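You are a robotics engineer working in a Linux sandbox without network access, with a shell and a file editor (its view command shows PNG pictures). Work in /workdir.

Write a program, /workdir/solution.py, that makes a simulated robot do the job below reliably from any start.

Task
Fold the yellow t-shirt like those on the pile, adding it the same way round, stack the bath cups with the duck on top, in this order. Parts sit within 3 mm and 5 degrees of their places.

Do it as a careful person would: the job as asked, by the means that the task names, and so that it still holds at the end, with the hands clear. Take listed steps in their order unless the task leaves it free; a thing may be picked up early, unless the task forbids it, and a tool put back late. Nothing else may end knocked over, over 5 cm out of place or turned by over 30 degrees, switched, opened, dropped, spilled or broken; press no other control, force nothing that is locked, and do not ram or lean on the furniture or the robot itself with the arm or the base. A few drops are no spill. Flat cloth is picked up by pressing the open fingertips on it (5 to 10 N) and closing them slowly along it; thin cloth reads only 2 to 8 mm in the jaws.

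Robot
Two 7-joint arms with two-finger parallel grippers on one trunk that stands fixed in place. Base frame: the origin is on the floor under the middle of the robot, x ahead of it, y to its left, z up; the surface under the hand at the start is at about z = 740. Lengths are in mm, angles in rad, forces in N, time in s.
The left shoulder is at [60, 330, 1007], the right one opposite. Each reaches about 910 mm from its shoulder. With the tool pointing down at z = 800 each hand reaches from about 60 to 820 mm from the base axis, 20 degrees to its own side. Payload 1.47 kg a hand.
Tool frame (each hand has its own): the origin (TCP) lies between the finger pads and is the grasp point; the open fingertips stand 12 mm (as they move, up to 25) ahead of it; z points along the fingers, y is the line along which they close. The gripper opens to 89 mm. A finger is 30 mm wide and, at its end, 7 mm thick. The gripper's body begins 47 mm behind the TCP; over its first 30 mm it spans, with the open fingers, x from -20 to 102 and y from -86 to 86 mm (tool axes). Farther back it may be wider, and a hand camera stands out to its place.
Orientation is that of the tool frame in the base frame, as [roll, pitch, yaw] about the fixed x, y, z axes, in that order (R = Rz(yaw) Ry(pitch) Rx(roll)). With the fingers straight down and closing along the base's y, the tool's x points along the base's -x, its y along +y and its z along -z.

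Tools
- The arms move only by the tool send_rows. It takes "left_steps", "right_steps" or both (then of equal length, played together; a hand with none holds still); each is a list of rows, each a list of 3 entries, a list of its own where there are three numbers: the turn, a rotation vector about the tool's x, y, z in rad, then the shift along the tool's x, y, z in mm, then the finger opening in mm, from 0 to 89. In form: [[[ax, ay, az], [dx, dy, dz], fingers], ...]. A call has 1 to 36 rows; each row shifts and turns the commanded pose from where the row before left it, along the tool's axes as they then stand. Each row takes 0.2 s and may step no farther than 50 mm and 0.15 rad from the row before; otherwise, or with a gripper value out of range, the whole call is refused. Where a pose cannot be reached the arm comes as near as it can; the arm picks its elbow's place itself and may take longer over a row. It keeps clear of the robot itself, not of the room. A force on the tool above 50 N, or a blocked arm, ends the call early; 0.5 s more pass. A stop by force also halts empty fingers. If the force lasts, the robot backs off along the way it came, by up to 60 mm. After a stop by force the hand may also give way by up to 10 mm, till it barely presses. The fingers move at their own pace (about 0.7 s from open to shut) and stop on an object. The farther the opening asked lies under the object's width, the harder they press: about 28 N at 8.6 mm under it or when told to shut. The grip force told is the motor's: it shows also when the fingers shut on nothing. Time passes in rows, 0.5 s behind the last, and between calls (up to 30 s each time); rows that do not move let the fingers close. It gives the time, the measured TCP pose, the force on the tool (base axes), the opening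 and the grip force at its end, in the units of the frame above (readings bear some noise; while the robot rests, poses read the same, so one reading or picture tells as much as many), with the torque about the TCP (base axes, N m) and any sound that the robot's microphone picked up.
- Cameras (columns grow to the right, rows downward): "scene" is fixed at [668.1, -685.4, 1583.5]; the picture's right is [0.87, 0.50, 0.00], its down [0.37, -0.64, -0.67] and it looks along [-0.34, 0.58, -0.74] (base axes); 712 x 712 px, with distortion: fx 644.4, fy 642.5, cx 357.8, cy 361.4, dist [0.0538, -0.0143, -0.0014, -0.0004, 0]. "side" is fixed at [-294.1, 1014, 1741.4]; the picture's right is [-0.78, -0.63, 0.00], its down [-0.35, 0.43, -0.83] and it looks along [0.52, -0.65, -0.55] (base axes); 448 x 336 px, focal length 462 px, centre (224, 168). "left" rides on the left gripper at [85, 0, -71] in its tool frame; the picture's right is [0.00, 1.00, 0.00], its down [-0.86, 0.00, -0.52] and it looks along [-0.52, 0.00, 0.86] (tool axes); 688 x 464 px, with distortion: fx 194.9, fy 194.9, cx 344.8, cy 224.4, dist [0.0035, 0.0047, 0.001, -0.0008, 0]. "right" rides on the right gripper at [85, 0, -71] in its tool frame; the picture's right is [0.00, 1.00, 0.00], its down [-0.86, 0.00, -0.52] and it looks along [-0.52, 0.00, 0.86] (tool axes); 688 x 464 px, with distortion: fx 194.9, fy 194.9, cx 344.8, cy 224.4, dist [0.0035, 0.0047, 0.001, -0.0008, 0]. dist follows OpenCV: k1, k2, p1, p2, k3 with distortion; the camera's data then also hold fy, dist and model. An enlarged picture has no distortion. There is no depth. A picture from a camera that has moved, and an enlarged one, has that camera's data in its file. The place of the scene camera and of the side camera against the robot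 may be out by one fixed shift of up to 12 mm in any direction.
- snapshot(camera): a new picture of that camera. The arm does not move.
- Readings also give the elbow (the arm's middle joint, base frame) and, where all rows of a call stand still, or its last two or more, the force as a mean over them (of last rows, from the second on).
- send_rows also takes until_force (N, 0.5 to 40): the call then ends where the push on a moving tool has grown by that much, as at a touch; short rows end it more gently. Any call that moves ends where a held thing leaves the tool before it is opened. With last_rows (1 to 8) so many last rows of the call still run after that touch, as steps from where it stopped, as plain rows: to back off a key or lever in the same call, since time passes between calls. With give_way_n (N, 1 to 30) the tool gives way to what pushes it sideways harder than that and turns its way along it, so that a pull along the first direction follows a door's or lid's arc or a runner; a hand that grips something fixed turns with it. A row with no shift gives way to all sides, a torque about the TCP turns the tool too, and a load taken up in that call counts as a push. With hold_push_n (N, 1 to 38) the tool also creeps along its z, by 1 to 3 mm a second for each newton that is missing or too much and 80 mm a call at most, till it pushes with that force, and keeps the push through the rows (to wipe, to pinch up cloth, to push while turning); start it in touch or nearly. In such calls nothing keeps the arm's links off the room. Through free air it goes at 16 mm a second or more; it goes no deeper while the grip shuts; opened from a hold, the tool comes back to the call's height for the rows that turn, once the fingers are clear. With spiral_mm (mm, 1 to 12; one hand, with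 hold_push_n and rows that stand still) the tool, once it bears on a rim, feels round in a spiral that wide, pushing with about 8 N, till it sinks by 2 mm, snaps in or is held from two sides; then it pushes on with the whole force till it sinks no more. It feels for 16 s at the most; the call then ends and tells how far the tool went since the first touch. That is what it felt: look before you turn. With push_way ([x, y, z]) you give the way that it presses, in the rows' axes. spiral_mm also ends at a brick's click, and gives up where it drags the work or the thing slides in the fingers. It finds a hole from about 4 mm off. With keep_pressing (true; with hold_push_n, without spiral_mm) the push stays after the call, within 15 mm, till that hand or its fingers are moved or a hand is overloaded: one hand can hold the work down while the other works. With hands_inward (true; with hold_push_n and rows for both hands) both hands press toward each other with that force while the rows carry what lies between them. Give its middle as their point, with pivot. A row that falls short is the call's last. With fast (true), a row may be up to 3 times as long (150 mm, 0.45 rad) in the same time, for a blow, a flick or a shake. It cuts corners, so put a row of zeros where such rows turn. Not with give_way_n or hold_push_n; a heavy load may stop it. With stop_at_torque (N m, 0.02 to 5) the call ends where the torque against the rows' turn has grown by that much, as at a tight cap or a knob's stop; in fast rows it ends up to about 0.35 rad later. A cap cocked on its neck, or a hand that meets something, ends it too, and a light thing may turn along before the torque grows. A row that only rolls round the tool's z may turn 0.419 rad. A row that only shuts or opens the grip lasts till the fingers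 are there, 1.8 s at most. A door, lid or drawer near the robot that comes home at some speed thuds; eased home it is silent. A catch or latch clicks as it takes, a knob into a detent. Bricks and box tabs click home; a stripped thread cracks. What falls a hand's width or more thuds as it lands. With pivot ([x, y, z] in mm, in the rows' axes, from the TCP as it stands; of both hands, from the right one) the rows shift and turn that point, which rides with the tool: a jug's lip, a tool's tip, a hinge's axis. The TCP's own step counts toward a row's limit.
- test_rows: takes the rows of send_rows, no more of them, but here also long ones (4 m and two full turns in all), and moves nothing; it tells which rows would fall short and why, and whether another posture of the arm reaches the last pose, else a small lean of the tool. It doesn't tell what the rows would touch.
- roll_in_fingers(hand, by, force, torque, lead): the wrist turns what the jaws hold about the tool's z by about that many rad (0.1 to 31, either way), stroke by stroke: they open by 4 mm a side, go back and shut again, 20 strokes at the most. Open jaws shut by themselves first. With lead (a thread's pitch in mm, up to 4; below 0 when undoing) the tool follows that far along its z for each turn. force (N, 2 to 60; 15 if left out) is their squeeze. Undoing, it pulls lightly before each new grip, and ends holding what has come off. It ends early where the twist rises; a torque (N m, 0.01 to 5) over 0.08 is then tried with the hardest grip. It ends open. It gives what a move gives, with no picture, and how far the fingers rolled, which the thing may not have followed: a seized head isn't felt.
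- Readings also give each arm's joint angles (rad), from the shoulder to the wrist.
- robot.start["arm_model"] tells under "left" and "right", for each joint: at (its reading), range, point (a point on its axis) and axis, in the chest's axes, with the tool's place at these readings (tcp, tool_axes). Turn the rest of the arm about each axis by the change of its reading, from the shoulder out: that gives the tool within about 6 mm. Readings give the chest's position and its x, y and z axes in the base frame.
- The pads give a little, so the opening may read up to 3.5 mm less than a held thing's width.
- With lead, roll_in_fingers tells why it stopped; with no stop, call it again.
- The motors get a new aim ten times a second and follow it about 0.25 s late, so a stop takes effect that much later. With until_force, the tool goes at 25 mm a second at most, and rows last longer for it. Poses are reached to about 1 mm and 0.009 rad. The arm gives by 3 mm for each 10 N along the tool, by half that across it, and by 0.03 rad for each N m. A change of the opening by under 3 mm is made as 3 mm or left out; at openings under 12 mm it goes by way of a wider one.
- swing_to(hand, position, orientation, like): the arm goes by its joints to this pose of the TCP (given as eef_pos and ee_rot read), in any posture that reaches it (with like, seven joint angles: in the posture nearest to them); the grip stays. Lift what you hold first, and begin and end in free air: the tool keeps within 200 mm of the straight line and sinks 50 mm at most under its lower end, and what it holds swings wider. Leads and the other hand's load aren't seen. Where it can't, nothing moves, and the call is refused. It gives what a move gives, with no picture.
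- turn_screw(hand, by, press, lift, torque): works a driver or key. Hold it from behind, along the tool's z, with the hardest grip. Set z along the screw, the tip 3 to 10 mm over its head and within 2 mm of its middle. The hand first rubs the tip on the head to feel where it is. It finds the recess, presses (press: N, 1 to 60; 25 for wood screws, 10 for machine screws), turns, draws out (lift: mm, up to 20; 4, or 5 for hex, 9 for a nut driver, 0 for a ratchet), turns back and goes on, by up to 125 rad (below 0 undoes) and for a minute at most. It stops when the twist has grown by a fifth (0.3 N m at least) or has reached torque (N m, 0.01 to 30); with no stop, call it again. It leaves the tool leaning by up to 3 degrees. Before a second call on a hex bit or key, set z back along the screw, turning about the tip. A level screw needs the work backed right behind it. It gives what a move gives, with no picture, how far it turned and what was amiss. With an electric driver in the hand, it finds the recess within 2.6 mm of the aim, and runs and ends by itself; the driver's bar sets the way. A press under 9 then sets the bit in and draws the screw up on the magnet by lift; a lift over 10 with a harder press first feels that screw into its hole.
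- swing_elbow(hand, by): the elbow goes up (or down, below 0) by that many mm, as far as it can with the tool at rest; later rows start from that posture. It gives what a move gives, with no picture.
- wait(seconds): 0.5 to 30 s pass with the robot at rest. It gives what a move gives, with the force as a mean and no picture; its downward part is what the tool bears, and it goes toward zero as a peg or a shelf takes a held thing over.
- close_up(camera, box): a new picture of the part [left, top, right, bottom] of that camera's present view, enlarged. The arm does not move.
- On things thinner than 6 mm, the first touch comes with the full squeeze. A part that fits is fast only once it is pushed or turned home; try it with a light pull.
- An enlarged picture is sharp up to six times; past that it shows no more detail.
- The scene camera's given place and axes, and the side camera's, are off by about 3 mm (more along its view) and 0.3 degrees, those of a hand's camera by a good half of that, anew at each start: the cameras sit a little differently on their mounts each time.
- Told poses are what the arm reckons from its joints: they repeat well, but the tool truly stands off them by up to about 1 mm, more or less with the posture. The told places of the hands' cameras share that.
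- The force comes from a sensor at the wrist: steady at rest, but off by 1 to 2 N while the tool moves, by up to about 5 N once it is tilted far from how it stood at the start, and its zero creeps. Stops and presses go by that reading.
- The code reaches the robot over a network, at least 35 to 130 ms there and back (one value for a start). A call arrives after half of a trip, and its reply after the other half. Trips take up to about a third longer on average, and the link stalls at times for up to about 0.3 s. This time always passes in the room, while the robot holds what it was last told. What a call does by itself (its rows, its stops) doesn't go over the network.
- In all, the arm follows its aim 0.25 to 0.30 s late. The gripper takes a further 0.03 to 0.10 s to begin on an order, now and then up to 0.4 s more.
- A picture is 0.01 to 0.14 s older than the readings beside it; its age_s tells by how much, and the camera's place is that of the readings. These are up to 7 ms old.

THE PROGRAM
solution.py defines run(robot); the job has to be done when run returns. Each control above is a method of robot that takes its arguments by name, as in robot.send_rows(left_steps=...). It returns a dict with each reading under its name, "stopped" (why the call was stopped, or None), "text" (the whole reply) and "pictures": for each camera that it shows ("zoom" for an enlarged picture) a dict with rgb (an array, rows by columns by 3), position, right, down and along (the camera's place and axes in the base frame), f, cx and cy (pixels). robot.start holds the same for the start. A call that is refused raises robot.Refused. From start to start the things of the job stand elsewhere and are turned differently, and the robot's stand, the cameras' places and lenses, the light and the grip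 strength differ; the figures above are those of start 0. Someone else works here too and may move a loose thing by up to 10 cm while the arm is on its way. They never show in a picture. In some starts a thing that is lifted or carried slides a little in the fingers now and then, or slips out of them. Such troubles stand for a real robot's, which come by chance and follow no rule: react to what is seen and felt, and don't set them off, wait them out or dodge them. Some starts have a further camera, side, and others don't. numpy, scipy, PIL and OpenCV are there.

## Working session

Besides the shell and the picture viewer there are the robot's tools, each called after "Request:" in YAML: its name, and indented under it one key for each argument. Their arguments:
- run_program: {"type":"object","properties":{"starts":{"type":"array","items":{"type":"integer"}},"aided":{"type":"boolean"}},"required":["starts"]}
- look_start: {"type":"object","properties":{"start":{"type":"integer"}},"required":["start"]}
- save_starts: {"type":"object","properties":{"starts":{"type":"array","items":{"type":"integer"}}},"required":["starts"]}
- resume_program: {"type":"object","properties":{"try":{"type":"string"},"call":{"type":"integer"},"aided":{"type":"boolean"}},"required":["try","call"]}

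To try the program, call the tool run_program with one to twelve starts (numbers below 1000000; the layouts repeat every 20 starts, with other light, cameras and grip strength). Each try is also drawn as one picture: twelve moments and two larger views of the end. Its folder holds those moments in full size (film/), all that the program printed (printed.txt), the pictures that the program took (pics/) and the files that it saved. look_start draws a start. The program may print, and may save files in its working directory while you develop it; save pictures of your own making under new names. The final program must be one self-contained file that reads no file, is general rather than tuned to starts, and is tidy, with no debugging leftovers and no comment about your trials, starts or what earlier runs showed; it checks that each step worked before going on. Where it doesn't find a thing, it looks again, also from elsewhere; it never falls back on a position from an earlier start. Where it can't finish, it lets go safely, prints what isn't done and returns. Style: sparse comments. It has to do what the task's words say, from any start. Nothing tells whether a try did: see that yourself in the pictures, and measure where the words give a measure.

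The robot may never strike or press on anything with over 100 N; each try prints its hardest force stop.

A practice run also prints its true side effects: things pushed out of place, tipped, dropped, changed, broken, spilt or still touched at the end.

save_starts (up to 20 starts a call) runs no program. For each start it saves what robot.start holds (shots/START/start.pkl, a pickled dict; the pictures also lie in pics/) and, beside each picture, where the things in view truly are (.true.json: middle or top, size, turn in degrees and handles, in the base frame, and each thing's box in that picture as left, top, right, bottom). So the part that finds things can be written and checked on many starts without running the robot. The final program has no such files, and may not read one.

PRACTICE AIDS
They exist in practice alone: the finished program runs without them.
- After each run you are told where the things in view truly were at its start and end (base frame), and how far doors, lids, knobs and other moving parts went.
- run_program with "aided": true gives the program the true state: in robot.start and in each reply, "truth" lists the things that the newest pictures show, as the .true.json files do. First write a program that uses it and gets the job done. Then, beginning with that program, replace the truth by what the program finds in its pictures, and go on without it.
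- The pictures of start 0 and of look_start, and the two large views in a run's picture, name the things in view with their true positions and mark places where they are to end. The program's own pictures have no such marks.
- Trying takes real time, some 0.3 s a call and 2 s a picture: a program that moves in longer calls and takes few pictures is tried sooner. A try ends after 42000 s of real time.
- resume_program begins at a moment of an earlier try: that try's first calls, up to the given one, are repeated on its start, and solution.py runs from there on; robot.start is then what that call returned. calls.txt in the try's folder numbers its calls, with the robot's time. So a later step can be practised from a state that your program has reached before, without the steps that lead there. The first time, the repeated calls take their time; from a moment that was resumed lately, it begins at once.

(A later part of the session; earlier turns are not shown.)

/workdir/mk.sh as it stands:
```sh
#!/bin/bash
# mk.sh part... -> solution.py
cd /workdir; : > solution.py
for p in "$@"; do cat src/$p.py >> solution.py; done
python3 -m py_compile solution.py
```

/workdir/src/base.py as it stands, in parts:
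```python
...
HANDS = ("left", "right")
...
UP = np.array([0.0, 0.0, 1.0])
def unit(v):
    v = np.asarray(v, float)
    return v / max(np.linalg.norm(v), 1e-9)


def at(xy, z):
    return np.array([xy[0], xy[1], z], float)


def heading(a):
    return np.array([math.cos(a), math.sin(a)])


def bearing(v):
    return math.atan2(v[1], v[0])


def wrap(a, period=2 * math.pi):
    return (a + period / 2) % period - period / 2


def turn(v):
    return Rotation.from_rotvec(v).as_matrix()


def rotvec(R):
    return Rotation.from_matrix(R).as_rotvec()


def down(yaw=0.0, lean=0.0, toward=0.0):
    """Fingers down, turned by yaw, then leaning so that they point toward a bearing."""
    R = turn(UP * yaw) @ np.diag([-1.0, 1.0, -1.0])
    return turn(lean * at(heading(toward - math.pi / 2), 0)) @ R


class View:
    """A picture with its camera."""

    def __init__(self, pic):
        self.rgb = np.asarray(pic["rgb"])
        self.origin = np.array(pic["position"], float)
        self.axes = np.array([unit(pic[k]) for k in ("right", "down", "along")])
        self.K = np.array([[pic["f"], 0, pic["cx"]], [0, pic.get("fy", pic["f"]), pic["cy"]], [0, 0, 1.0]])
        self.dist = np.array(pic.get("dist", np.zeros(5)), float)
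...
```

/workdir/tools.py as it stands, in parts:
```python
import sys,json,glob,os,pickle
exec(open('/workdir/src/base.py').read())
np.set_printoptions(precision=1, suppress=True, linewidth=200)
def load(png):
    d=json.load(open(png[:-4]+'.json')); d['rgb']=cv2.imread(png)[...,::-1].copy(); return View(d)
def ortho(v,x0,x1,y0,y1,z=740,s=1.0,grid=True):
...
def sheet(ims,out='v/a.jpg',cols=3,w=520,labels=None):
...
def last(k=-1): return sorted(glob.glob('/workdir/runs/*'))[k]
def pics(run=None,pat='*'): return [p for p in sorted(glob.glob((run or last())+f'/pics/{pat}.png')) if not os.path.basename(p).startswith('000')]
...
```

View /workdir/v/a.jpg

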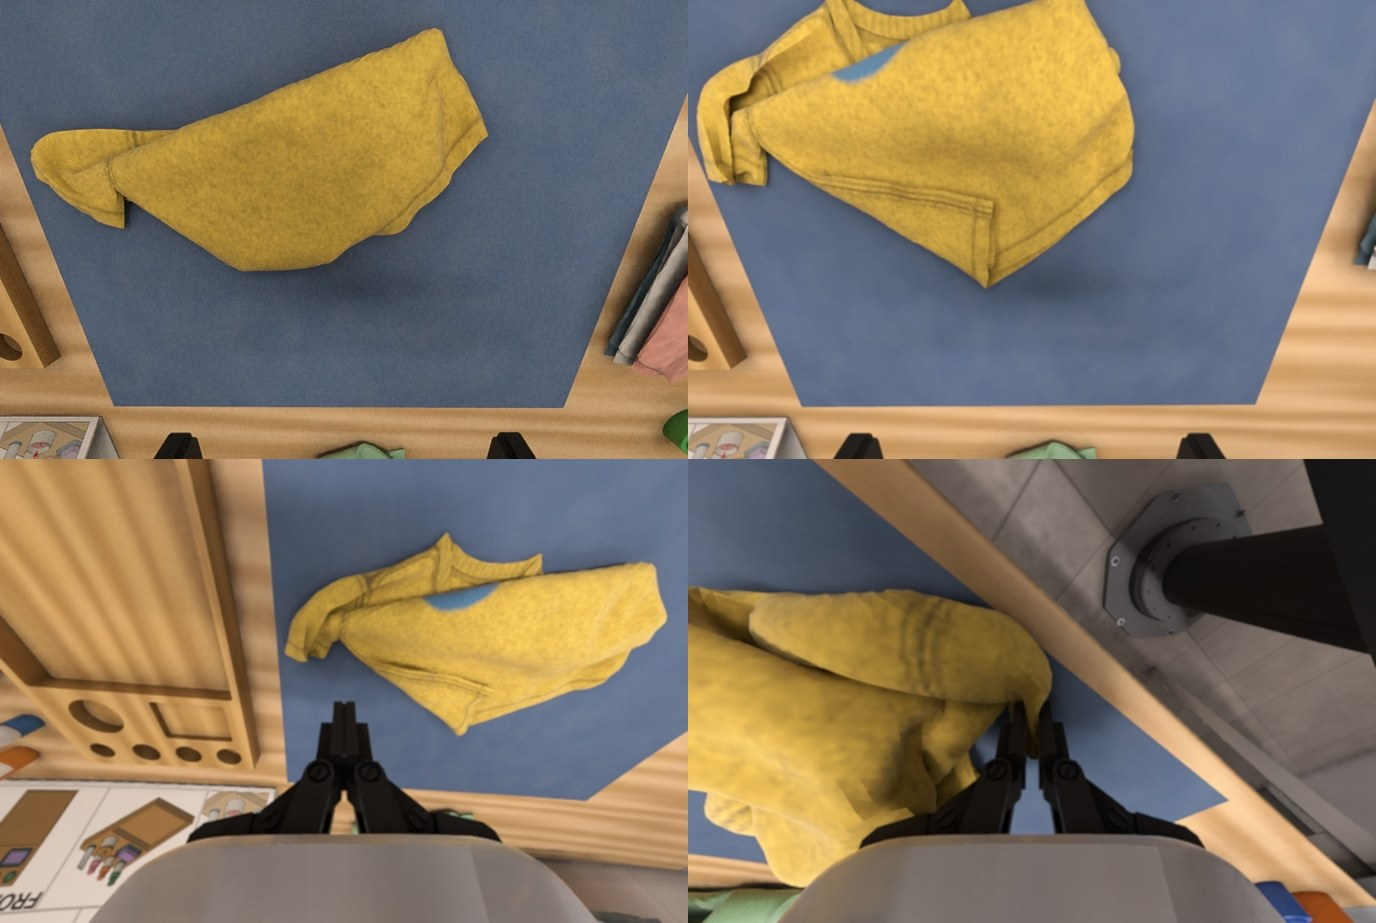

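```bash
cd /workdir; which gcc cc g++ clang tcc
python3 - <<'E'
s=open('src/base.py').read()
a=s.index('def down('); b=s.index('class View')
s=s[:a]+'''def frame(yaw, lean):
    """Fingers down and turned by yaw, then leaning toward the vector lean by its length."""
    return turn([lean[1], -lean[0], 0]) @ turn(UP * yaw) @ np.diag([-1.0, 1.0, -1.0])


def pose(point, yaw, lean=(0, 0), gap=None):
    """Fingertip point, yaw, lean and opening as one vector; nan keeps the present value."""
    return np.array([*point, yaw, *lean, gap], float)


'''+s[b:]
s=s.replace('UP = np','TIP = 25.0\nSHOULDER = {"left": np.array([60.0, 330.0]), "right": np.array([60.0, -330.0])}\nUP = np')
open('src/base.py','w').write(s)
E
cat > src/arms.py <<'E'


KEEP = np.nan


def to(point=(KEEP,) * 3, yaw=KEEP, lean=(KEEP, KEEP), gap=KEEP):
    return pose(point, yaw, lean, gap)


def outward(hand, xy):
    return bearing(np.asarray(xy[:2]) - SHOULDER[hand])


def easy_yaw(hand, xy, yaw, period=math.pi):
    """The equivalent yaw that leaves the wrist nearest to the middle of its range."""
    middle = outward(hand, xy) + math.pi
    return middle + wrap(yaw - middle, period)


class Arms:
    """Keeps the latest readings and turns poses into rows."""

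    def __init__(self, robot):
        self.robot = robot
        self.state = dict(robot.start)
        self.jaws = {h: 0.0 if self.state[h + "_grasp_force"] > 5 else min(89.0, self.opening(h)) for h in HANDS}

    def note(self, reply):
        self.state.update(reply)
        return reply

    def rot(self, hand):
        return Rotation.from_euler("xyz", self.state[hand + "_ee_rot"]).as_matrix()

    def tip(self, hand):
        return np.array(self.state[hand + "_eef_pos"], float) + TIP * self.rot(hand)[:, 2]

    def force(self, hand):
        return np.array(self.state[hand + "_wrist_force"], float)

    def opening(self, hand):
        return float(self.state[hand + "_opening"])

    def pose(self, hand):
        R = self.rot(hand)
        lean = unit(R[:2, 2]) * math.acos(np.clip(-R[2, 2], -1, 1))
        yaw = bearing(-(turn([-lean[1], lean[0], 0]) @ R)[:, 0])
        wrist = self.state[hand + "_joint angles"][6] * (1 if hand == "left" else -1)
        near = outward(hand, self.tip(hand)) + math.pi + wrist
        return pose(self.tip(hand), near + wrap(yaw - near), lean, self.jaws[hand])

    def rows(self, hand, track):
        p, R = np.array(self.state[hand + "_eef_pos"], float), self.rot(hand)
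        rows = []
        for s in track:
            S = frame(s[3], s[4:6])
            q = s[:3] - TIP * S[:, 2]
            rows.append([rotvec(R.T @ S).tolist(), (R.T @ (q - p)).tolist(), float(np.clip(s[6], 0, 89))])
            p, R = q, S
        return rows

    def move(self, *legs, speed=45.0, spin=0.14, **options):
        """Each leg maps hands to poses, and may give its own speed (mm a row) or least number of rows."""
        hands = [h for h in HANDS if any(h in leg for leg in legs)]
        now = {h: self.pose(h) for h in hands}
        tracks = {h: [] for h in hands}
        for leg in legs:
            step = {h: np.nan_to_num(leg.get(h, now[h]) - now[h]) for h in hands}
            count = leg.get("rows", 1)
            for d in step.values():
                angle = math.hypot(d[3], np.linalg.norm(d[4:6])) + 0.3 * min(abs(d[3]), np.linalg.norm(d[4:6]))
                far = np.linalg.norm(d[:3]) + TIP * np.linalg.norm(d[4:6])
                count = max(count, math.ceil(far / leg.get("speed", speed)), math.ceil(angle / spin))
            for h in hands:
                tracks[h] += [now[h] + step[h] * (i + 1) / count for i in range(count)]
                now[h] = tracks[h][-1]
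        rows = {h + "_steps": self.rows(h, tracks[h]) for h in hands}
        self.jaws.update({h: now[h][6] for h in hands})
        for i in range(0, len(tracks[hands[0]]), 36):
            reply = self.note(self.robot.send_rows(**{k: r[i:i + 36] for k, r in rows.items()}, **options))
            if reply["stopped"]:
                break
        return reply

    def go(self, hand, *poses, **options):
        return self.move(*({hand: p} for p in poses), **options)

    def grip(self, gap, *hands, rows=1, **options):
        self.jaws.update({h: gap for h in hands})
        steps = {h + "_steps": [[[0, 0, 0], [0, 0, 0], gap]] * rows for h in hands}
        return self.note(self.robot.send_rows(**steps, **options))

    def wait(self, seconds):
        return self.note(self.robot.wait(seconds=seconds))

    def look(self, camera, box=None):
        if box is None:
            return View(self.note(self.robot.snapshot(camera=camera))["pictures"][camera])
        return View(self.note(self.robot.close_up(camera=camera, box=[int(v) for v in box]))["pictures"]["zoom"])
E
cat > src/dbg.py <<'E'


import time
np.set_printoptions(precision=1, suppress=True, linewidth=200)
T0 = time.time()


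def log(*a):
    with open("log.txt", "a") as f:
        print(*a, file=f)


def tell(A, tag="", hands=HANDS):
    s = A.state
    out = f"[{time.time()-T0:.0f}|{s['t']:.1f}] {tag}"
    for h in hands:
        p = A.pose(h)
        out += f" {h[0].upper()}{p[:3].round().astype(int)} y{p[3]:.2f} l{np.linalg.norm(p[4:6]):.2f} o{A.opening(h):.1f} f{A.force(h)}"
    if s.get("stopped"):
        out += " STOP " + str(s["stopped"])[:90]
    log(out)


def shirt_truth(A):
    for t in A.state.get("truth", []):
        if t["name"].startswith("yellow"):
            return t


def tell_shirt(A):
    t = shirt_truth(A)
    if t:
        log("   shirt", np.array(t["own_corners"]).astype(int).tolist(), "neck", t["neck"], "open", t["lies_open"], "top", t["top_z"])


def note_all():
    plain = Arms.note
    def note(self, reply):
        r = plain(self, reply)
        odd = [f"{k}: {v}" for k, v in reply.items() if "short" in k or "sound" in k or "heard" in k]
        if odd:
            log("   !", str(odd)[:300])
        return r
    Arms.note = note


note_all()
E
cat > src/e.py <<'E'


def reach_lean(hand, p):
    d = np.asarray(p[:2]) - SHOULDER[hand]
    r = np.linalg.norm(d)
    return unit(d) * np.clip((r - 690 + 0.12 * max(0, p[2] - 800)) / 215, 0, 1.15)


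def pinch(A, hand, xy, along, mode=0):
    yaw = easy_yaw(hand, xy, bearing(along) - math.pi / 2)
    A.go(hand, to(at(xy, 830), yaw, (0, 0), 40), to(at(xy, 762)))
    A.go(hand, to(at(xy, 735)), until_force=4)
    tell(A, "touch", [hand])
    if mode == 0:
        A.grip(0, hand)
    elif mode == 1:
        A.move({hand: to(A.tip(hand) - UP * 1.2, gap=0), "rows": 5})
    else:
        A.grip(0, hand, hold_push_n=6)
    tell(A, "shut", [hand])


def survey(A, hand="right"):
    A.go(hand, to((560, -430, 1120), math.pi, (0, 0), 89))
    return A.look(hand, [190, 60, 500, 270])


def run(robot):
    A = Arms(robot)
    tell(A)
    A.move({"left": to((380, 0, 1000), 2.3, (0, 0)), "right": to((560, -430, 1100), math.pi, (0, 0), 89)})
    tell(A)
    survey(A)
    t = shirt_truth(A)
    c = np.array(t["centre"])[:2]
    own = np.array(t["own_corners"])[:, :2]
    q = own[np.argmax(np.linalg.norm(own - c, axis=1))]
    n = unit(c - q)
    pinch(A, "right", q + 10 * n, n, 0)
    A.go("right", to(at(c, 950)), to((400, -300, 1200), math.pi))
    tell(A, "up"); tell_shirt(A)
    A.go("right", to((400, -230, 1110)), to((400, -390, 910)), to((410, -640, 790)))
    A.go("left", to((380, -150, 950), 2.0, (0, 0), 89))
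    A.look("left"); A.look("scene")
    tell(A, "draped"); tell_shirt(A)
    own = np.array(shirt_truth(A)["own_corners"])[:, :2]
    q = own[np.argmax(own[:, 1])]
    n = np.array([0, -1.0])
    pinch(A, "left", q + 10 * n, n, 1)
    A.look("left")
    l, r = A.tip("left"), A.tip("right")
    A.move({"left": to(at(l, 900)), "right": to(at(r, 900) + [0, 30, 0])}, {"left": to((400, -150, 1100)), "right": to((400, -490, 1100))})
    tell(A, "both"); tell_shirt(A)
    A.go("right", to((400, -640, 1100)), until_force=3)
    tell(A, "stretch"); tell_shirt(A)
    A.look("scene"); A.look("side")
    w = A.tip("left")[1] - A.tip("right")[1] - 5
    def pair(x, z):
        return {"left": to((x, -250, z), lean=reach_lean("left", (x, -250, z))), "right": to((x, -250 - w, z))}
    A.move(pair(640, 1100), pair(640, 1000), pair(500, 850), pair(350, 755))
    tell(A, "laid"); tell_shirt(A)
    A.grip(45, *HANDS)
    A.move({h: to(A.tip(h) + 80 * UP) for h in HANDS}, {"left": to((380, 0, 1000)), "right": to((560, -430, 1100), math.pi, (0, 0), 89)})
    survey(A); A.look("scene")
    tell(A, "end"); tell_shirt(A)
E
./mk.sh base arms dbg e
cat > logs.sh <<'E'
#!/bin/bash
# logs of the newest run number
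cd /workdir; n=$(ls runs | tail -1 | cut -d_ -f1)
for d in runs/${n}_*; do echo "== $d"; cut -c1-${1:-200} $d/log.txt; tail -${2:-6} $d/printed.txt | cut -c1-200; done
E
chmod +x logs.sh
cat >> tools.py <<'E'
def newest():
    n=os.path.basename(last()).split('_')[0]
    return sorted(glob.glob(f'/workdir/runs/{n}_*'))
def show(pat='*',cols=4,w=480,runs=None,sl=slice(None)):
    ps=sum([pics(r,pat)[sl] for r in (runs or newest())],[])
    sheet([fit(load(p).rgb) for p in ps],cols=cols,w=w,labels=[p.split('/')[-3][4:]+' '+os.path.basename(p)[:-4] for p in ps])
def fit(im):
    h,w=im.shape[:2]
    return im if h<w*0.8 else np.pad(im,((0,0),(int(w*0.24),)*2,(0,0)))
E
```

```text
which: no gcc in (/usr/local/sbin:/usr/local/bin:/usr/sbin:/usr/bin:/sbin:/bin)
which: no cc in (/usr/local/sbin:/usr/local/bin:/usr/sbin:/usr/bin:/sbin:/bin)
which: no g++ in (/usr/local/sbin:/usr/local/bin:/usr/sbin:/usr/bin:/sbin:/bin)
which: no clang in (/usr/local/sbin:/usr/local/bin:/usr/sbin:/usr/bin:/sbin:/bin)
which: no tcc in (/usr/local/sbin:/usr/local/bin:/usr/sbin:/usr/bin:/sbin:/bin)
```

Request:
run_program:
  starts: [2,11]
  aided: true

```text
start 2: the program ran to its end; ended at 51 s after 25 calls; force stops 0; side effects: none; picture: runs/006_start2/film.png
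truly, at the start (base frame, mm): yellow t-shirt middle [416.0, -413.0, 762.0], its own corners (two of the hem, then the upper outer ends) [[443.0, -366.0, 742.0], [473.0, -426.0, 742.0], [445.0, -461.0, 741.0], [350.0, -334.0, 741.0]], the middle of its top edge [423.0, -442.0, 770.0], 28% lying open; orange bath cup middle [366.0, 196.0, 756.0], turned 90.0 degrees; green bath cup middle [710.0, 124.0, 756.0], turned 62.0 degrees; teal bath cup middle [582.0, 116.0, 756.0], turned 69.0 degrees; blue bath cup middle [384.0, 113.0, 756.0], turned 103.0 degrees; purple bath cup middle [748.0, 238.0, 756.0], turned 107.0 degrees; toy duck middle [571.0, 234.0, 760.0], turned -64.0 degrees; red bath cup middle [500.0, 130.0, 756.0], turned 90.0 degrees; folded pink t-shirt middle [483.0, -39.0, 790.0], turned -81.0 degrees; folded cream t-shirt middle [488.0, -41.0, 770.0], turned -80.0 degrees; folded blue t-shirt middle [492.0, -35.0, 750.0], turned -83.0 degrees; red square bottle middle [485.0, 525.0, 792.0], turned -87.0 degrees; blue square bottle middle [575.0, 525.0, 792.0], turned -84.0 degrees
truly, at the end (base frame, mm): yellow t-shirt middle [590.0, -603.0, 768.0], its own corners (two of the hem, then the upper outer ends) [[599.0, -616.0, 742.0], [642.0, -580.0, 744.0], [505.0, -609.0, 744.0], [653.0, -552.0, 746.0]], the middle of its top edge [585.0, -627.0, 755.0], 21% lying open; orange bath cup middle [366.0, 196.0, 756.0], turned 90.0 degrees; green bath cup middle [710.0, 124.0, 756.0], turned 62.0 degrees; teal bath cup middle [582.0, 116.0, 756.0], turned 69.0 degrees; blue bath cup middle [384.0, 113.0, 756.0], turned 103.0 degrees; purple bath cup middle [748.0, 238.0, 756.0], turned 107.0 degrees; toy duck middle [571.0, 234.0, 760.0],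 turned -64.0 degrees; hand towel middle [932.0, -105.0, 965.0], its own corners [[937.0, -246.0, 828.0], [944.0, 35.0, 835.0], [924.0, 27.0, 853.0], [924.0, -244.0, 859.0]], 8% lying open; folded pink t-shirt middle [483.0, -39.0, 790.0], turned -81.0 degrees; folded cream t-shirt middle [488.0, -41.0, 770.0], turned -80.0 degrees; folded blue t-shirt middle [492.0, -35.0, 750.0], turned -83.0 degrees

start 11: the program ran to its end; ended at 49 s after 25 calls; force stops 0; side effects: none; picture: runs/006_start11/film.png
truly, at the start (base frame, mm): yellow t-shirt middle [412.0, -392.0, 773.0], its own corners (two of the hem, then the upper outer ends) [[467.0, -362.0, 742.0], [420.0, -375.0, 742.0], [335.0, -342.0, 744.0], [445.0, -494.0, 741.0]], the middle of its top edge [334.0, -435.0, 750.0], 24% lying open; orange bath cup middle [364.0, 208.0, 756.0], turned 72.0 degrees; green bath cup middle [740.0, 58.0, 756.0], turned 74.0 degrees; teal bath cup middle [661.0, 102.0, 756.0], turned 116.0 degrees; blue bath cup middle [361.0, 62.0, 756.0], turned 74.0 degrees; purple bath cup middle [684.0, 219.0, 756.0], turned 127.0 degrees; toy duck middle [483.0, 220.0, 760.0], turned -49.0 degrees; red bath cup middle [500.0, 130.0, 756.0], turned 90.0 degrees; folded pink t-shirt middle [629.0, -114.0, 790.0], turned -54.0 degrees; folded cream t-shirt middle [633.0, -121.0, 770.0], turned -53.0 degrees; folded blue t-shirt middle [634.0, -113.0, 750.0], turned -56.0 degrees; red square bottle middle [485.0, 525.0, 792.0], turned -87.0 degrees
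truly, at the end (base frame, mm): yellow t-shirt middle [597.0, -409.0, 754.0], its own corners (two of the hem, then the upper outer ends) [[656.0, -386.0, 743.0], [589.0, -225.0, 742.0], [551.0, -298.0, 741.0], [576.0, -615.0, 747.0]], the middle of its top edge [564.0, -475.0, 743.0], 37% lying open; orange bath cup middle [364.0, 208.0, 756.0], turned 72.0 degrees; green bath cup middle [740.0, 58.0, 756.0], turned 74.0 degrees; teal bath cup middle [661.0, 102.0, 756.0], turned 116.0 degrees; blue bath cup middle [361.0, 62.0, 756.0], turned 74.0 degrees; purple bath cup middle [684.0, 219.0, 756.0], turned 127.0 degrees; toy duck middle [483.0, 220.0, 760.0], turned -49.0 degrees; folded pink t-shirt middle [629.0, -114.0, 790.0], turned -54.0 degrees; folded cream t-shirt middle [633.0, -121.0, 770.0], turned -53.0 degrees; folded blue t-shirt middle [634.0, -113.0, 750.0], turned -56.0 degrees
```

```bash
cd /workdir; ./logs.sh; python3 -c "
from tools import *
show(cols=4,w=480)"
```

```text
== runs/006_start11
[0|0.0]  L[441 141 980] y0.00 l0.00 o88.7 f[0. 0. 0.] R[ 408 -219 1042] y6.28 l0.00 o88.7 f[0. 0. 0.]
[3|5.2]  L[ 380    0 1001] y2.30 l0.00 o88.7 f[0.  0.3 0.1] R[ 560 -430 1100] y3.15 l0.00 o88.7 f[0.  0.1 0.5]
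[15|10.7] touch R[ 443 -485  742] y3.46 l0.00 o39.4 f[ 0.3 -0.2  2. ] STOP stopped in row 1 (right hand): the force on the tool changed by as much as was asked; the 
[50|16.3] shut R[ 442 -484  742] y3.46 l0.01 o3.7 f[0.  0.9 3. ]
[67|19.4] up L[ 380    0 1001] y2.30 l0.00 o88.7 f[0.1 0.2 0.1] R[ 399 -302 1200] y3.14 l0.01 o3.7 f[ 0.1 -0.6 -0.5]
   shirt [[370, -328, 963], [461, -267, 826], [374, -295, 822], [403, -302, 1199]] neck [364.0, -264.0, 1003.0] open 0.15 top 1218.0
[100|24.8] draped L[ 381 -151  951] y2.00 l0.00 o88.7 f[ 0.4 -0.2  0.5] R[ 408 -637  787] y3.14 l0.00 o3.7 f[ 0.3  0.1 -0.1]
   shirt [[433, -425, 742], [405, -275, 742], [387, -376, 741], [411, -638, 786]] neck [370.0, -457.0, 742.0] open 0.4 top 806.0
[127|29.6] touch L[ 404 -285  742] y3.14 l0.00 o40.5 f[-0.1 -0.2  0.9] STOP stopped in row 1 (left hand): the force on the tool changed by as much as was asked; the c
[159|34.7] shut L[ 404 -285  742] y3.14 l0.00 o3.1 f[ 0.6 -1.2  3.3]
[181|38.2] both L[ 401 -150 1098] y3.14 l0.00 o3.1 f[ 0.  -0.3 -0.5] R[ 400 -490 1100] y3.14 l0.00 o3.7 f[-0.3  0.3 -0.3]
   shirt [[425, -287, 948], [399, -150, 1098], [360, -201, 865], [404, -490, 1098]] neck [369.0, -402.0, 918.0] open 0.3 top 1119.0
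[206|41.8] stretch L[ 401 -152 1098] y3.14 l0.01 o3.1 f[ 0.2 -2.9 -0.5] R[ 400 -554 1099] y3.14 l0.01 o4.4 f[-0.4  2.8 -0.1] STOP stopped in row 2 (right hand): the force on the tool changed by as muc
   shirt [[444, -322, 987], [399, -151, 1098], [346, -244, 891], [404, -554, 1098]] neck [387.0, -436.0, 934.0] open 0.33 top 1119.0
[226|44.3] laid L[ 606 -235 1099] y3.14 l0.66 o3.1 f[ 0.5 -0.1 -0.4] R[ 593 -629 1100] y3.15 l0.00 o4.1 f[-0.1  2.2 -0.2]
   shirt [[651, -399, 1002], [604, -235, 1097], [561, -326, 875], [596, -629, 1099]] neck [588.0, -522.0, 927.0] open 0.31 top 1121.0
[237|48.6] end L[ 606 -235 1139] y3.14 l0.66 o44.9 f[ 0.5  2.  -0.1] R[ 561 -430 1120] y3.14 l0.00 o88.7 f[-0.2 -0.2  0.1]
   shirt [[656, -386, 743], [589, -225, 742], [551, -298, 741], [576, -615, 747]] neck [564.0, -475.0, 743.0] open 0.37 top 781.0
== runs/006_start2
[0|0.0]  L[430 169 985] y0.00 l0.00 o88.9 f[0. 0. 0.] R[ 409 -215 1053] y6.28 l0.00 o88.9 f[0. 0. 0.]
[3|5.4]  L[380   0 999] y2.30 l0.00 o88.9 f[ 0.5 -0.2  0. ] R[ 560 -431 1100] y3.14 l0.00 o88.9 f[ 0.  -0.1  0.1]
[17|10.9] touch R[ 357 -342  742] y3.84 l0.01 o39.9 f[-0.3  0.1  3.7] STOP stopped in row 1 (right hand): the force on the tool changed by as much as was asked; the 
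[33|13.1] shut R[ 358 -342  743] y3.84 l0.00 o4.9 f[ 0.  -0.9  4.2]
[54|16.3] up L[380  -1 999] y2.30 l0.00 o88.9 f[ 0.2 -0.1  0. ] R[ 399 -299 1199] y3.14 l0.00 o4.9 f[-0.2  0.1 -0.5]
   shirt [[358, -276, 975], [447, -302, 851], [289, -307, 856], [395, -298, 1204]] neck [362.0, -273.0, 1036.0] open 0.18 top 1216.0
[96|22.6] draped L[ 381 -150  951] y2.01 l0.00 o88.9 f[ 0.   0.1 -0.2] R[ 412 -639  789] y3.14 l0.01 o4.9 f[0.2 0.  0. ]
   shirt [[376, -433, 746], [462, -320, 743], [289, -352, 678], [409, -638, 794]] neck [354.0, -486.0, 749.0] open 0.44 top 807.0
[125|27.6] touch L[ 436 -279  853] y2.80 l0.01 o39.5 f[ 0.2  0.  -0.1]
[142|30.4] shut L[ 436 -279  852] y2.79 l0.01 o0.0 f[ 0.1 -0.1 -0.3]
[151|31.5] both L[ 436 -277  869] y2.80 l0.01 o0.0 f[ 0.3 -0.6  0.3] R[ 412 -620  863] y3.14 l0.01 o4.9 f[ 0.2 -0.3 -0.4]
   shirt [[375, -450, 745], [454, -331, 743], [290, -376, 672], [408, -619, 868]] neck [352.0, -502.0, 753.0] open 0.41 top 880.0
[212|41.7] stretch L[ 436 -277  868] y2.80 l0.01 o0.0 f[ 0.  -0.1 -0.2] R[ 400 -639 1100] y3.14 l0.01 o4.9 f[-0.2  0.1 -0.2]
   shirt [[396, -650, 880], [440, -613, 747], [296, -645, 758], [396, -639, 1106]] neck [374.0, -645.0, 935.0] open 0.15 top 1118.0
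[230|44.7] laid L[ 613 -256 1070] y2.80 l0.67 o0.0 f[ 0.1 -0.7  0.2] R[ 605 -612 1101] y3.14 l0.01 o4.9 f[ 0.1 -0.1 -0.2]
   shirt [[621, -625, 881], [646, -576, 748], [520, -621, 754], [601, -612, 1106]] neck [592.0, -624.0, 937.0] open 0.14 top 1118.0
[243|50.4] end L[ 614 -254 1111] y2.80 l0.68 o44.8 f[ 0.  -0.8  0.3] R[ 560 -430 1121] y3.14 l0.00 o88.9 f[ 0.2  0.3 -0.1]
   shirt [[599, -616, 742], [642, -580, 744], [505, -609, 744], [653, -552, 746]] neck [585.0, -627.0, 755.0] open 0.21 top 818.0
```

View /workdir/v/a.jpg

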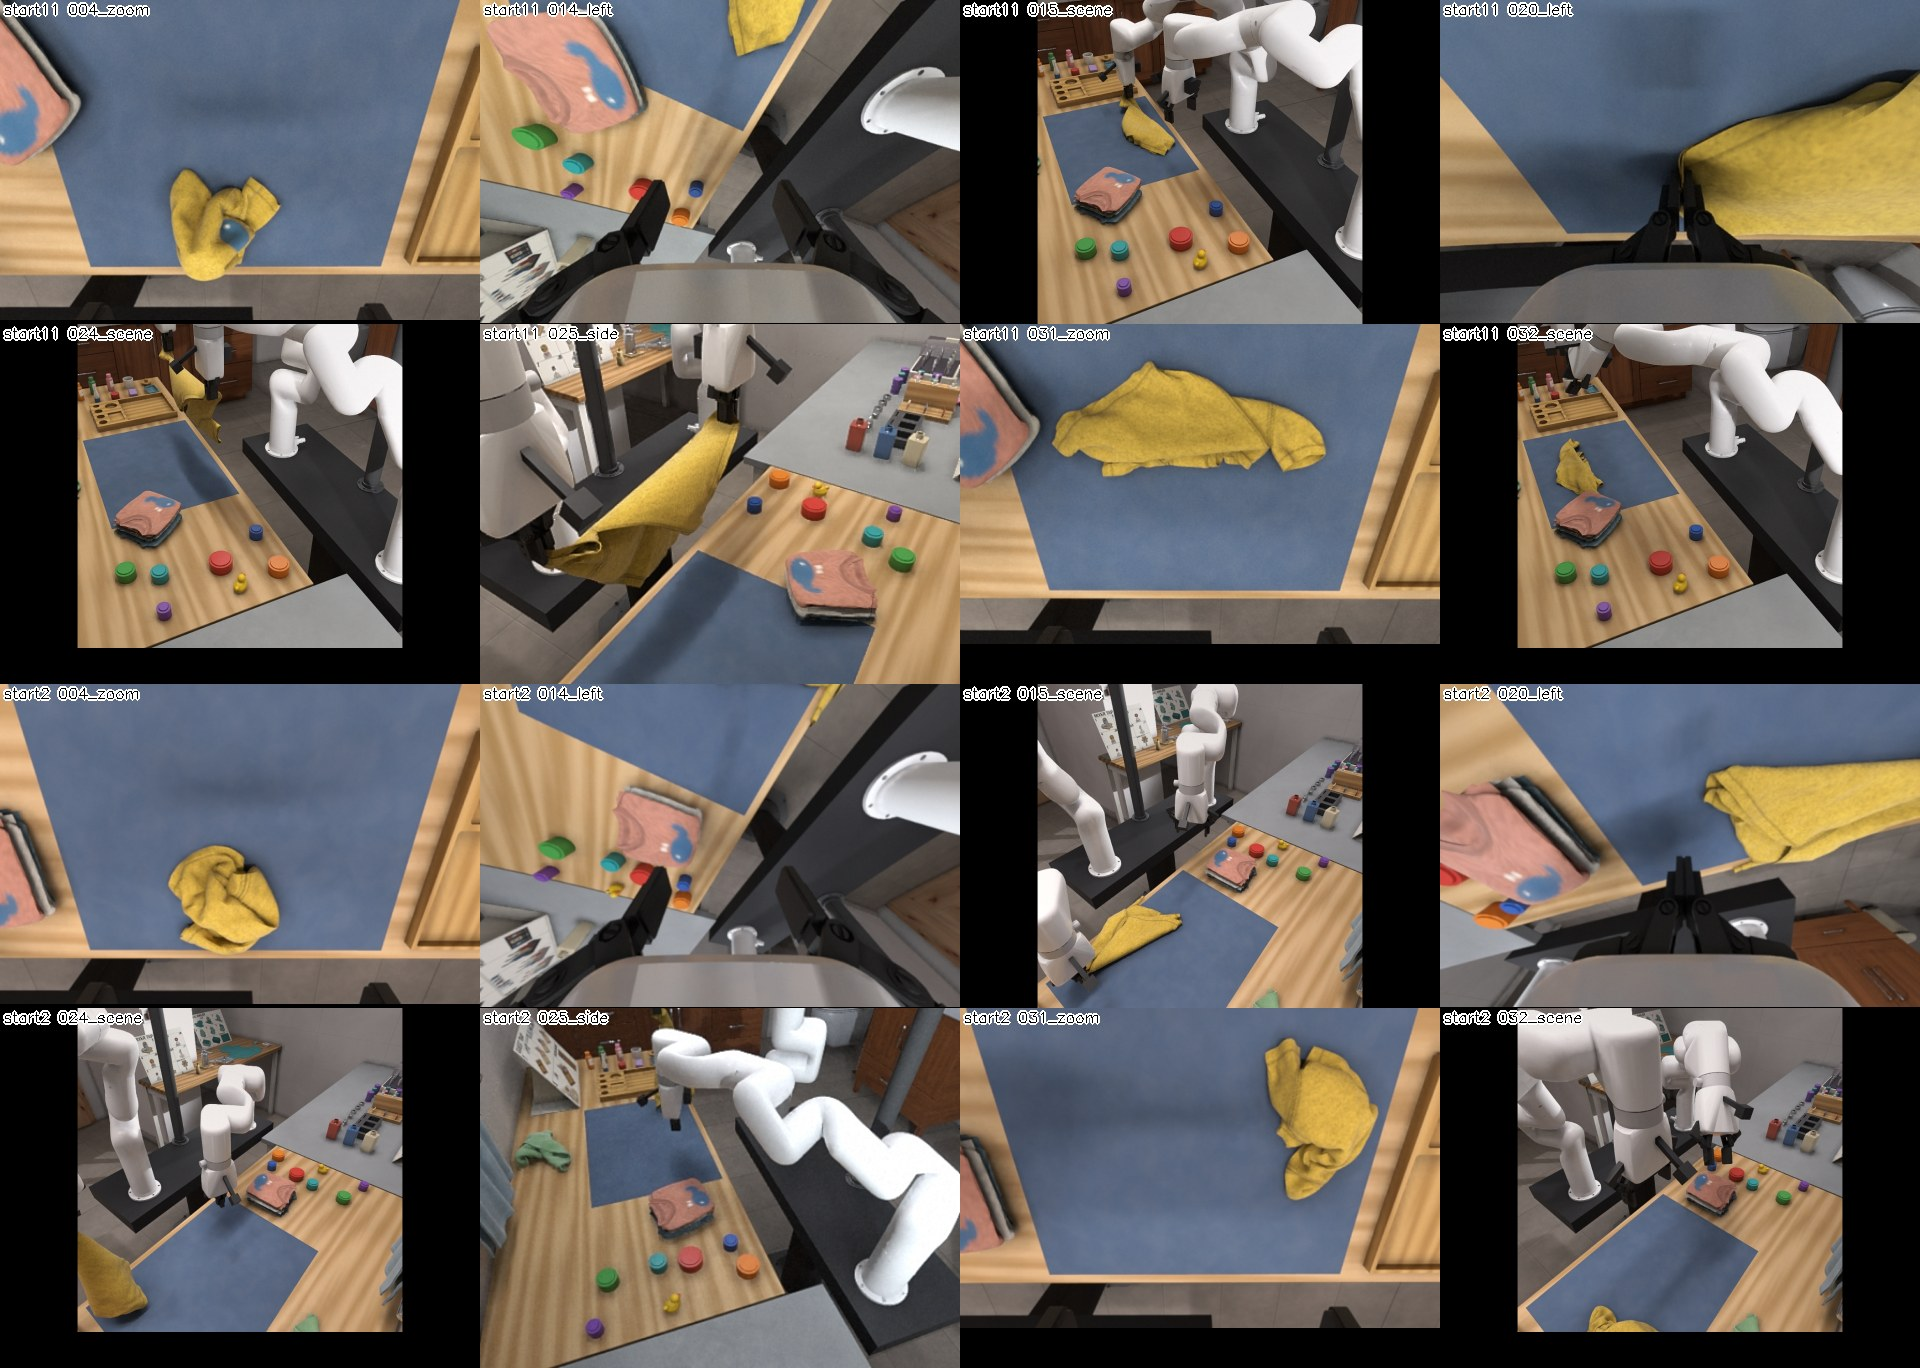

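```bash
cd /workdir; cat runs/006_start11/calls.txt | tr '\n' ';'
python3 - <<'E'
s=open('src/arms.py').read()
s=s.replace('''class Arms:''','''def within_reach(hand, s):
    """The pose, leaning outward just as far as the arm needs to get there."""
    s = s.copy()
    shoulder = at(SHOULDER[hand], 1007)
    for _ in range(130):
        axis = frame(s[3], s[4:6])[:, 2]
        d = s[:3] - 272 * axis - shoulder
        along = d @ axis
        if math.hypot(along, np.linalg.norm(d - along * axis) - 76) < 637:
            break
        s[4:6] += 0.01 * heading(outward(hand, s))
    return s


class Arms:''')
s=s.replace('''            step = {h: np.nan_to_num(leg.get(h, now[h]) - now[h]) for h in hands}
''','''            goal = {h: within_reach(h, np.where(np.isnan(leg[h]), now[h], leg[h])) if h in leg else now[h] for h in hands}
            step = {h: goal[h] - now[h] for h in hands}
''')
s=s.replace('''            if reply["stopped"]:
                break
        return reply
''','''            self.arrived = all(np.linalg.norm(self.tip(h) - tracks[h][i:i + 36][-1][:3]) < 8 for h in hands)
            if reply["stopped"] or not self.arrived:
                break
        return reply
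''')
open('src/arms.py','w').write(s)
s=open('src/dbg.py').read()
s=s.replace('''    Arms.note = note
''','''    Arms.note = note
    plain_move = Arms.move
    def move(self, *legs, **o):
        r = plain_move(self, *legs, **o)
        if not self.arrived and not o.get("until_force"):
            tell(self, "NOT ARRIVED")
            log("     ", [l for l in r["text"].split("\\n") if not l.startswith(("left_", "right_", "chest", "t:"))])
        return r
    Arms.move = move
''')
open('src/dbg.py','w').write(s)
E
cat > src/x.py <<'E'


def pinch(A, hand, xy, along, gap=36, yaw=None):
    if yaw is None:
        yaw = easy_yaw(hand, xy, bearing(along) - math.pi / 2)
    A.go(hand, to(at(xy, 830), yaw, (0, 0), gap), to(at(xy, 762), lean=(0, 0)))
    A.go(hand, to(at(xy, 735)), until_force=4)
    tell(A, "touch", [hand])
    A.grip(0, hand)
    tell(A, "shut", [hand])


def survey(A, hand="right"):
    A.go(hand, to((590, -430, 1080), math.pi, (0, 0), 89))
    return A.look(hand, [170, 50, 520, 280])


def own(A):
    return np.array(shirt_truth(A)["own_corners"])[:, :2]


def pair(x, z, y, w):
    return {"left": to((x, y, z), lean=(0, 0)), "right": to((x, y - w, z), lean=(0, 0))}


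def let_go(A, *hands):
    A.grip(40, *hands)
    A.move({h: to(A.tip(h) + 80 * UP) for h in hands})
E
cat > src/e.py <<'E'


def run(robot):
    A = Arms(robot)
    w = 398
    A.move(pair(330, 1000, -240, w), pair(330, 940, -240, w), pair(440, 810, -240, w), pair(590, 760, -260, w))
    tell(A, "laid"); tell_shirt(A)
    let_go(A, *HANDS)
    A.move({"left": to((380, -100, 950), lean=(0, 0)), "right": to((590, -430, 1080), math.pi, (0, 0), 89)})
    survey(A); tell_shirt(A)
    o = own(A)
    s2, s1 = o[2], o[3]
    n = unit(s1 - s2)
    pinch(A, "left", s2 + 10 * n, n)
    A.look("left")
    pinch(A, "right", s1 - 10 * n, n)
    A.look("right")
    l, r = A.tip("left"), A.tip("right")
    A.move({"left": to(at(l, 900)), "right": to(at(r, 900) + [0, 20, 0])}, {"left": to((400, -200, 1100), math.pi), "right": to((400, -530, 1100), math.pi)})
    tell(A, "both"); tell_shirt(A)
    A.go("right", to((400, -640, 1100)), until_force=2)
    tell(A, "stretch"); tell_shirt(A)
    A.look("scene"); A.look("side")
    w = A.tip("left")[1] - A.tip("right")[1] - 3
    A.move(pair(680, 1100, -260, w), pair(680, 1030, -260, w), pair(560, 860, -260, w), pair(350, 752, -260, w))
    tell(A, "laid"); tell_shirt(A)
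    let_go(A, *HANDS)
    A.move({"left": to((380, -100, 950), lean=(0, 0)), "right": to((590, -430, 1080), math.pi, (0, 0), 89)})
    survey(A); A.look("scene")
    tell(A, "end"); tell_shirt(A)
E
./mk.sh base arms dbg x e
```

```text
1 5.2 s send_rows;2 6.0 s send_rows;3 6.1 s close_up;4 8.9 s send_rows;5 10.7 s send_rows;6 16.3 s send_rows;7 19.4 s send_rows;8 23.4 s send_rows;9 24.8 s send_rows;10 24.9 s snapshot;11 25.0 s snapshot;12 27.8 s send_rows;13 29.6 s send_rows;14 34.7 s send_rows;15 34.8 s snapshot;16 38.2 s send_rows;17 41.8 s send_rows;18 41.8 s snapshot;19 41.9 s snapshot;20 44.3 s send_rows;21 45.5 s send_rows;22 46.6 s send_rows;23 48.6 s send_rows;24 48.7 s close_up;25 48.8 s snapshot;
```

Request:
resume_program:
  try: "006_start11"
  call: 17
  aided: true

```text
start 11: the program ran to its end; ended at 91 s after 25 calls; force stops 0; side effects: none; picture: runs/007_start11/film.png
truly, at the start (base frame, mm): yellow t-shirt middle [412.0, -392.0, 773.0], its own corners (two of the hem, then the upper outer ends) [[467.0, -362.0, 742.0], [420.0, -375.0, 742.0], [335.0, -342.0, 744.0], [445.0, -494.0, 741.0]], the middle of its top edge [334.0, -435.0, 750.0], 24% lying open; orange bath cup middle [364.0, 208.0, 756.0], turned 72.0 degrees; green bath cup middle [740.0, 58.0, 756.0], turned 74.0 degrees; teal bath cup middle [661.0, 102.0, 756.0], turned 116.0 degrees; blue bath cup middle [361.0, 62.0, 756.0], turned 74.0 degrees; purple bath cup middle [684.0, 219.0, 756.0], turned 127.0 degrees; toy duck middle [483.0, 220.0, 760.0], turned -49.0 degrees; red bath cup middle [500.0, 130.0, 756.0], turned 90.0 degrees; folded pink t-shirt middle [629.0, -114.0, 790.0], turned -54.0 degrees; folded cream t-shirt middle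 [633.0, -121.0, 770.0], turned -53.0 degrees; folded blue t-shirt middle [634.0, -113.0, 750.0], turned -56.0 degrees; red square bottle middle [485.0, 525.0, 792.0], turned -87.0 degrees
truly, at the end (base frame, mm): yellow t-shirt middle [411.0, -437.0, 745.0], its own corners (two of the hem, then the upper outer ends) [[581.0, -528.0, 745.0], [573.0, -302.0, 747.0], [329.0, -267.0, 771.0], [345.0, -642.0, 746.0]], the middle of its top edge [288.0, -443.0, 721.0], 83% lying open; orange bath cup middle [364.0, 208.0, 756.0], turned 72.0 degrees; green bath cup middle [740.0, 58.0, 756.0], turned 74.0 degrees; teal bath cup middle [661.0, 102.0, 756.0], turned 116.0 degrees; blue bath cup middle [361.0, 62.0, 756.0], turned 74.0 degrees; purple bath cup middle [684.0, 219.0, 756.0], turned 127.0 degrees; toy duck middle [483.0, 220.0, 760.0], turned -49.0 degrees; folded pink t-shirt middle [629.0, -114.0, 790.0], turned -54.0 degrees; folded cream t-shirt middle [633.0, -121.0, 770.0], turned -53.0 degrees; red bath cup middle [500.0, 130.0, 756.0], turned 90.0 degrees; folded blue t-shirt middle [634.0, -113.0, 750.0], turned -56.0 degrees
```

```bash
cd /workdir; ./logs.sh; python3 -c "
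from tools import *
show(cols=3,w=600,sl=slice(-7,None))"
```

```text
== runs/007_start11
[257|45.2] laid L[ 588 -260  761] y3.13 l0.32 o3.1 f[ 0.4 -2.2  0.4] R[ 591 -660  762] y3.14 l0.00 o4.4 f[-0.3  2.1  0.6]
   shirt [[526, -424, 741], [586, -259, 760], [365, -364, 750], [594, -660, 760]] neck [434.0, -558.0, 746.0] open 0.74 top 783.0
   shirt [[527, -422, 741], [595, -249, 742], [364, -364, 749], [631, -646, 748]] neck [435.0, -558.0, 745.0] open 0.75 top 760.0
[278|59.3] touch L[ 371 -371  745] y0.76 l0.21 o35.7 f[0.2 0.2 0.4] STOP stopped in row 1 (left hand): the force on the tool changed by as much as was asked; the c
[289|61.1] shut L[ 371 -371  745] y0.76 l0.21 o3.1 f[0.4 0.2 0.3]
[321|65.6] touch R[ 623 -639  743] y3.90 l0.00 o36.0 f[ 0.  -0.1  1.6] STOP stopped in row 1 (right hand): the force on the tool changed by as much as was asked; the 
[367|71.2] shut R[ 623 -638  743] y3.90 l0.00 o2.7 f[0.1 0.3 2. ]
[411|76.3] both L[ 400 -201 1099] y3.14 l0.27 o3.1 f[ 0.7  0.1 -0.2] R[ 400 -530 1100] y3.15 l0.00 o2.7 f[-0.4  0.2 -0.3]
   shirt [[402, -466, 856], [395, -248, 836], [402, -199, 1106], [399, -531, 1097]] neck [351.0, -368.0, 1004.0] open 0.24 top 1115.0
[440|79.5] stretch L[ 400 -202 1099] y3.14 l0.27 o3.1 f[ 0.7 -1.3  0. ] R[ 400 -583 1100] y3.14 l0.00 o2.7 f[-0.5  1.8 -0.1] STOP stopped in row 2 (right hand): the force on the tool changed by as muc
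   shirt [[405, -493, 874], [399, -279, 856], [402, -200, 1106], [400, -584, 1098]] neck [342.0, -395.0, 1072.0] open 0.26 top 1115.0
[479|84.2] laid L[ 351 -259  754] y3.14 l0.00 o3.1 f[ 0.8 -1.7  1.1] R[ 348 -638  751] y3.15 l0.01 o2.7 f[-0.4  1.7  0.3]
   shirt [[583, -528, 745], [573, -302, 747], [354, -259, 761], [347, -638, 750]] neck [288.0, -448.0, 740.0] open 0.83 top 768.0
[496|90.6] end L[ 380 -102  950] y3.14 l0.00 o40.1 f[ 0.2 -0.4 -0.1] R[ 590 -430 1080] y3.14 l0.00 o88.7 f[-0.3  0.   0. ]
   shirt [[581, -528, 745], [573, -302, 747], [329, -267, 771], [345, -642, 746]] neck [288.0, -443.0, 721.0] open 0.83 top 771.0
```

View /workdir/v/a.jpg

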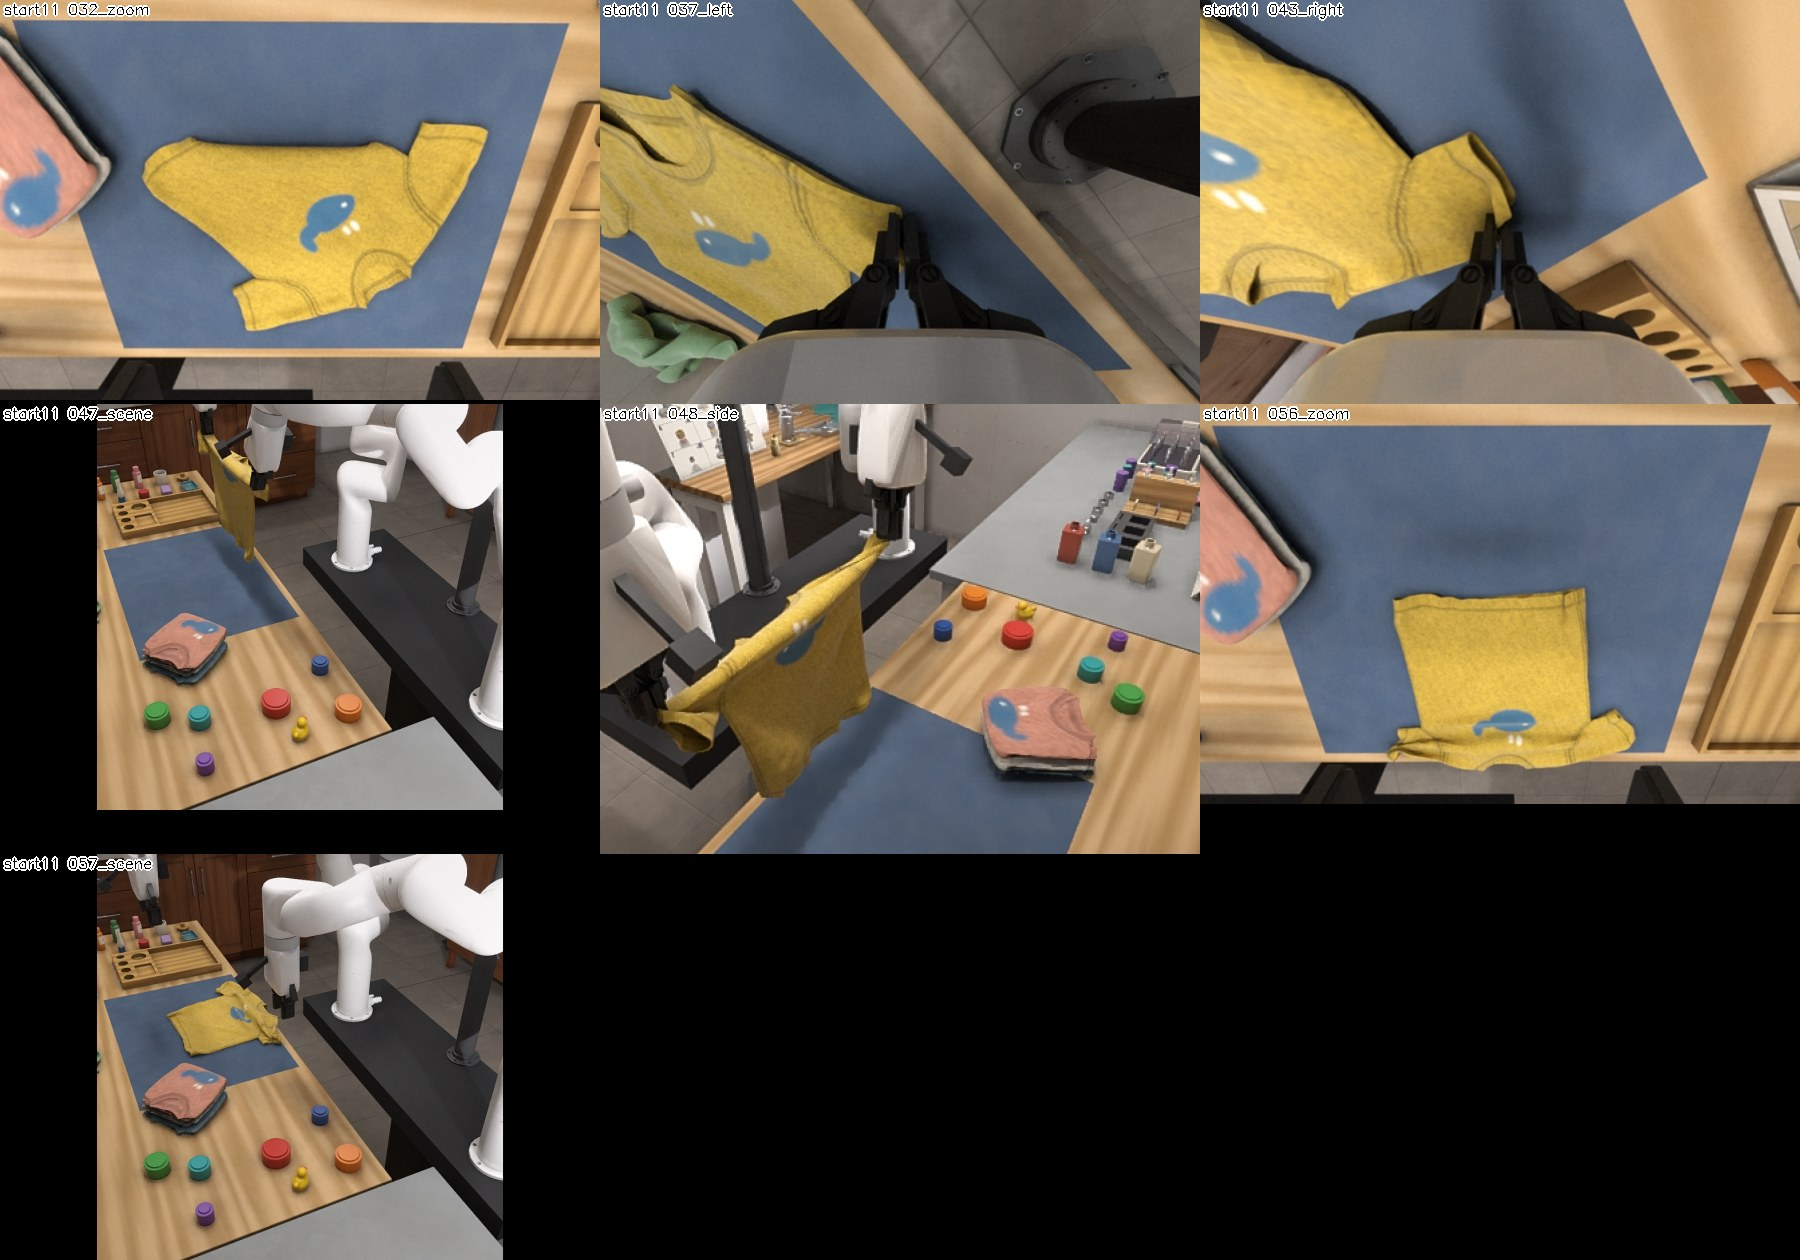

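```bash
cd /workdir; python3 - <<'E'
from tools import *
a=ortho(load('runs/007_start11/pics/032_zoom.png'),300,700,-700,-200,z=744,s=0.5)
b=ortho(load('runs/007_start11/pics/056_zoom.png'),260,660,-700,-200,z=744,s=0.5)
sheet([a,b],cols=2,w=1000)
E
```

```text
(no output)
```

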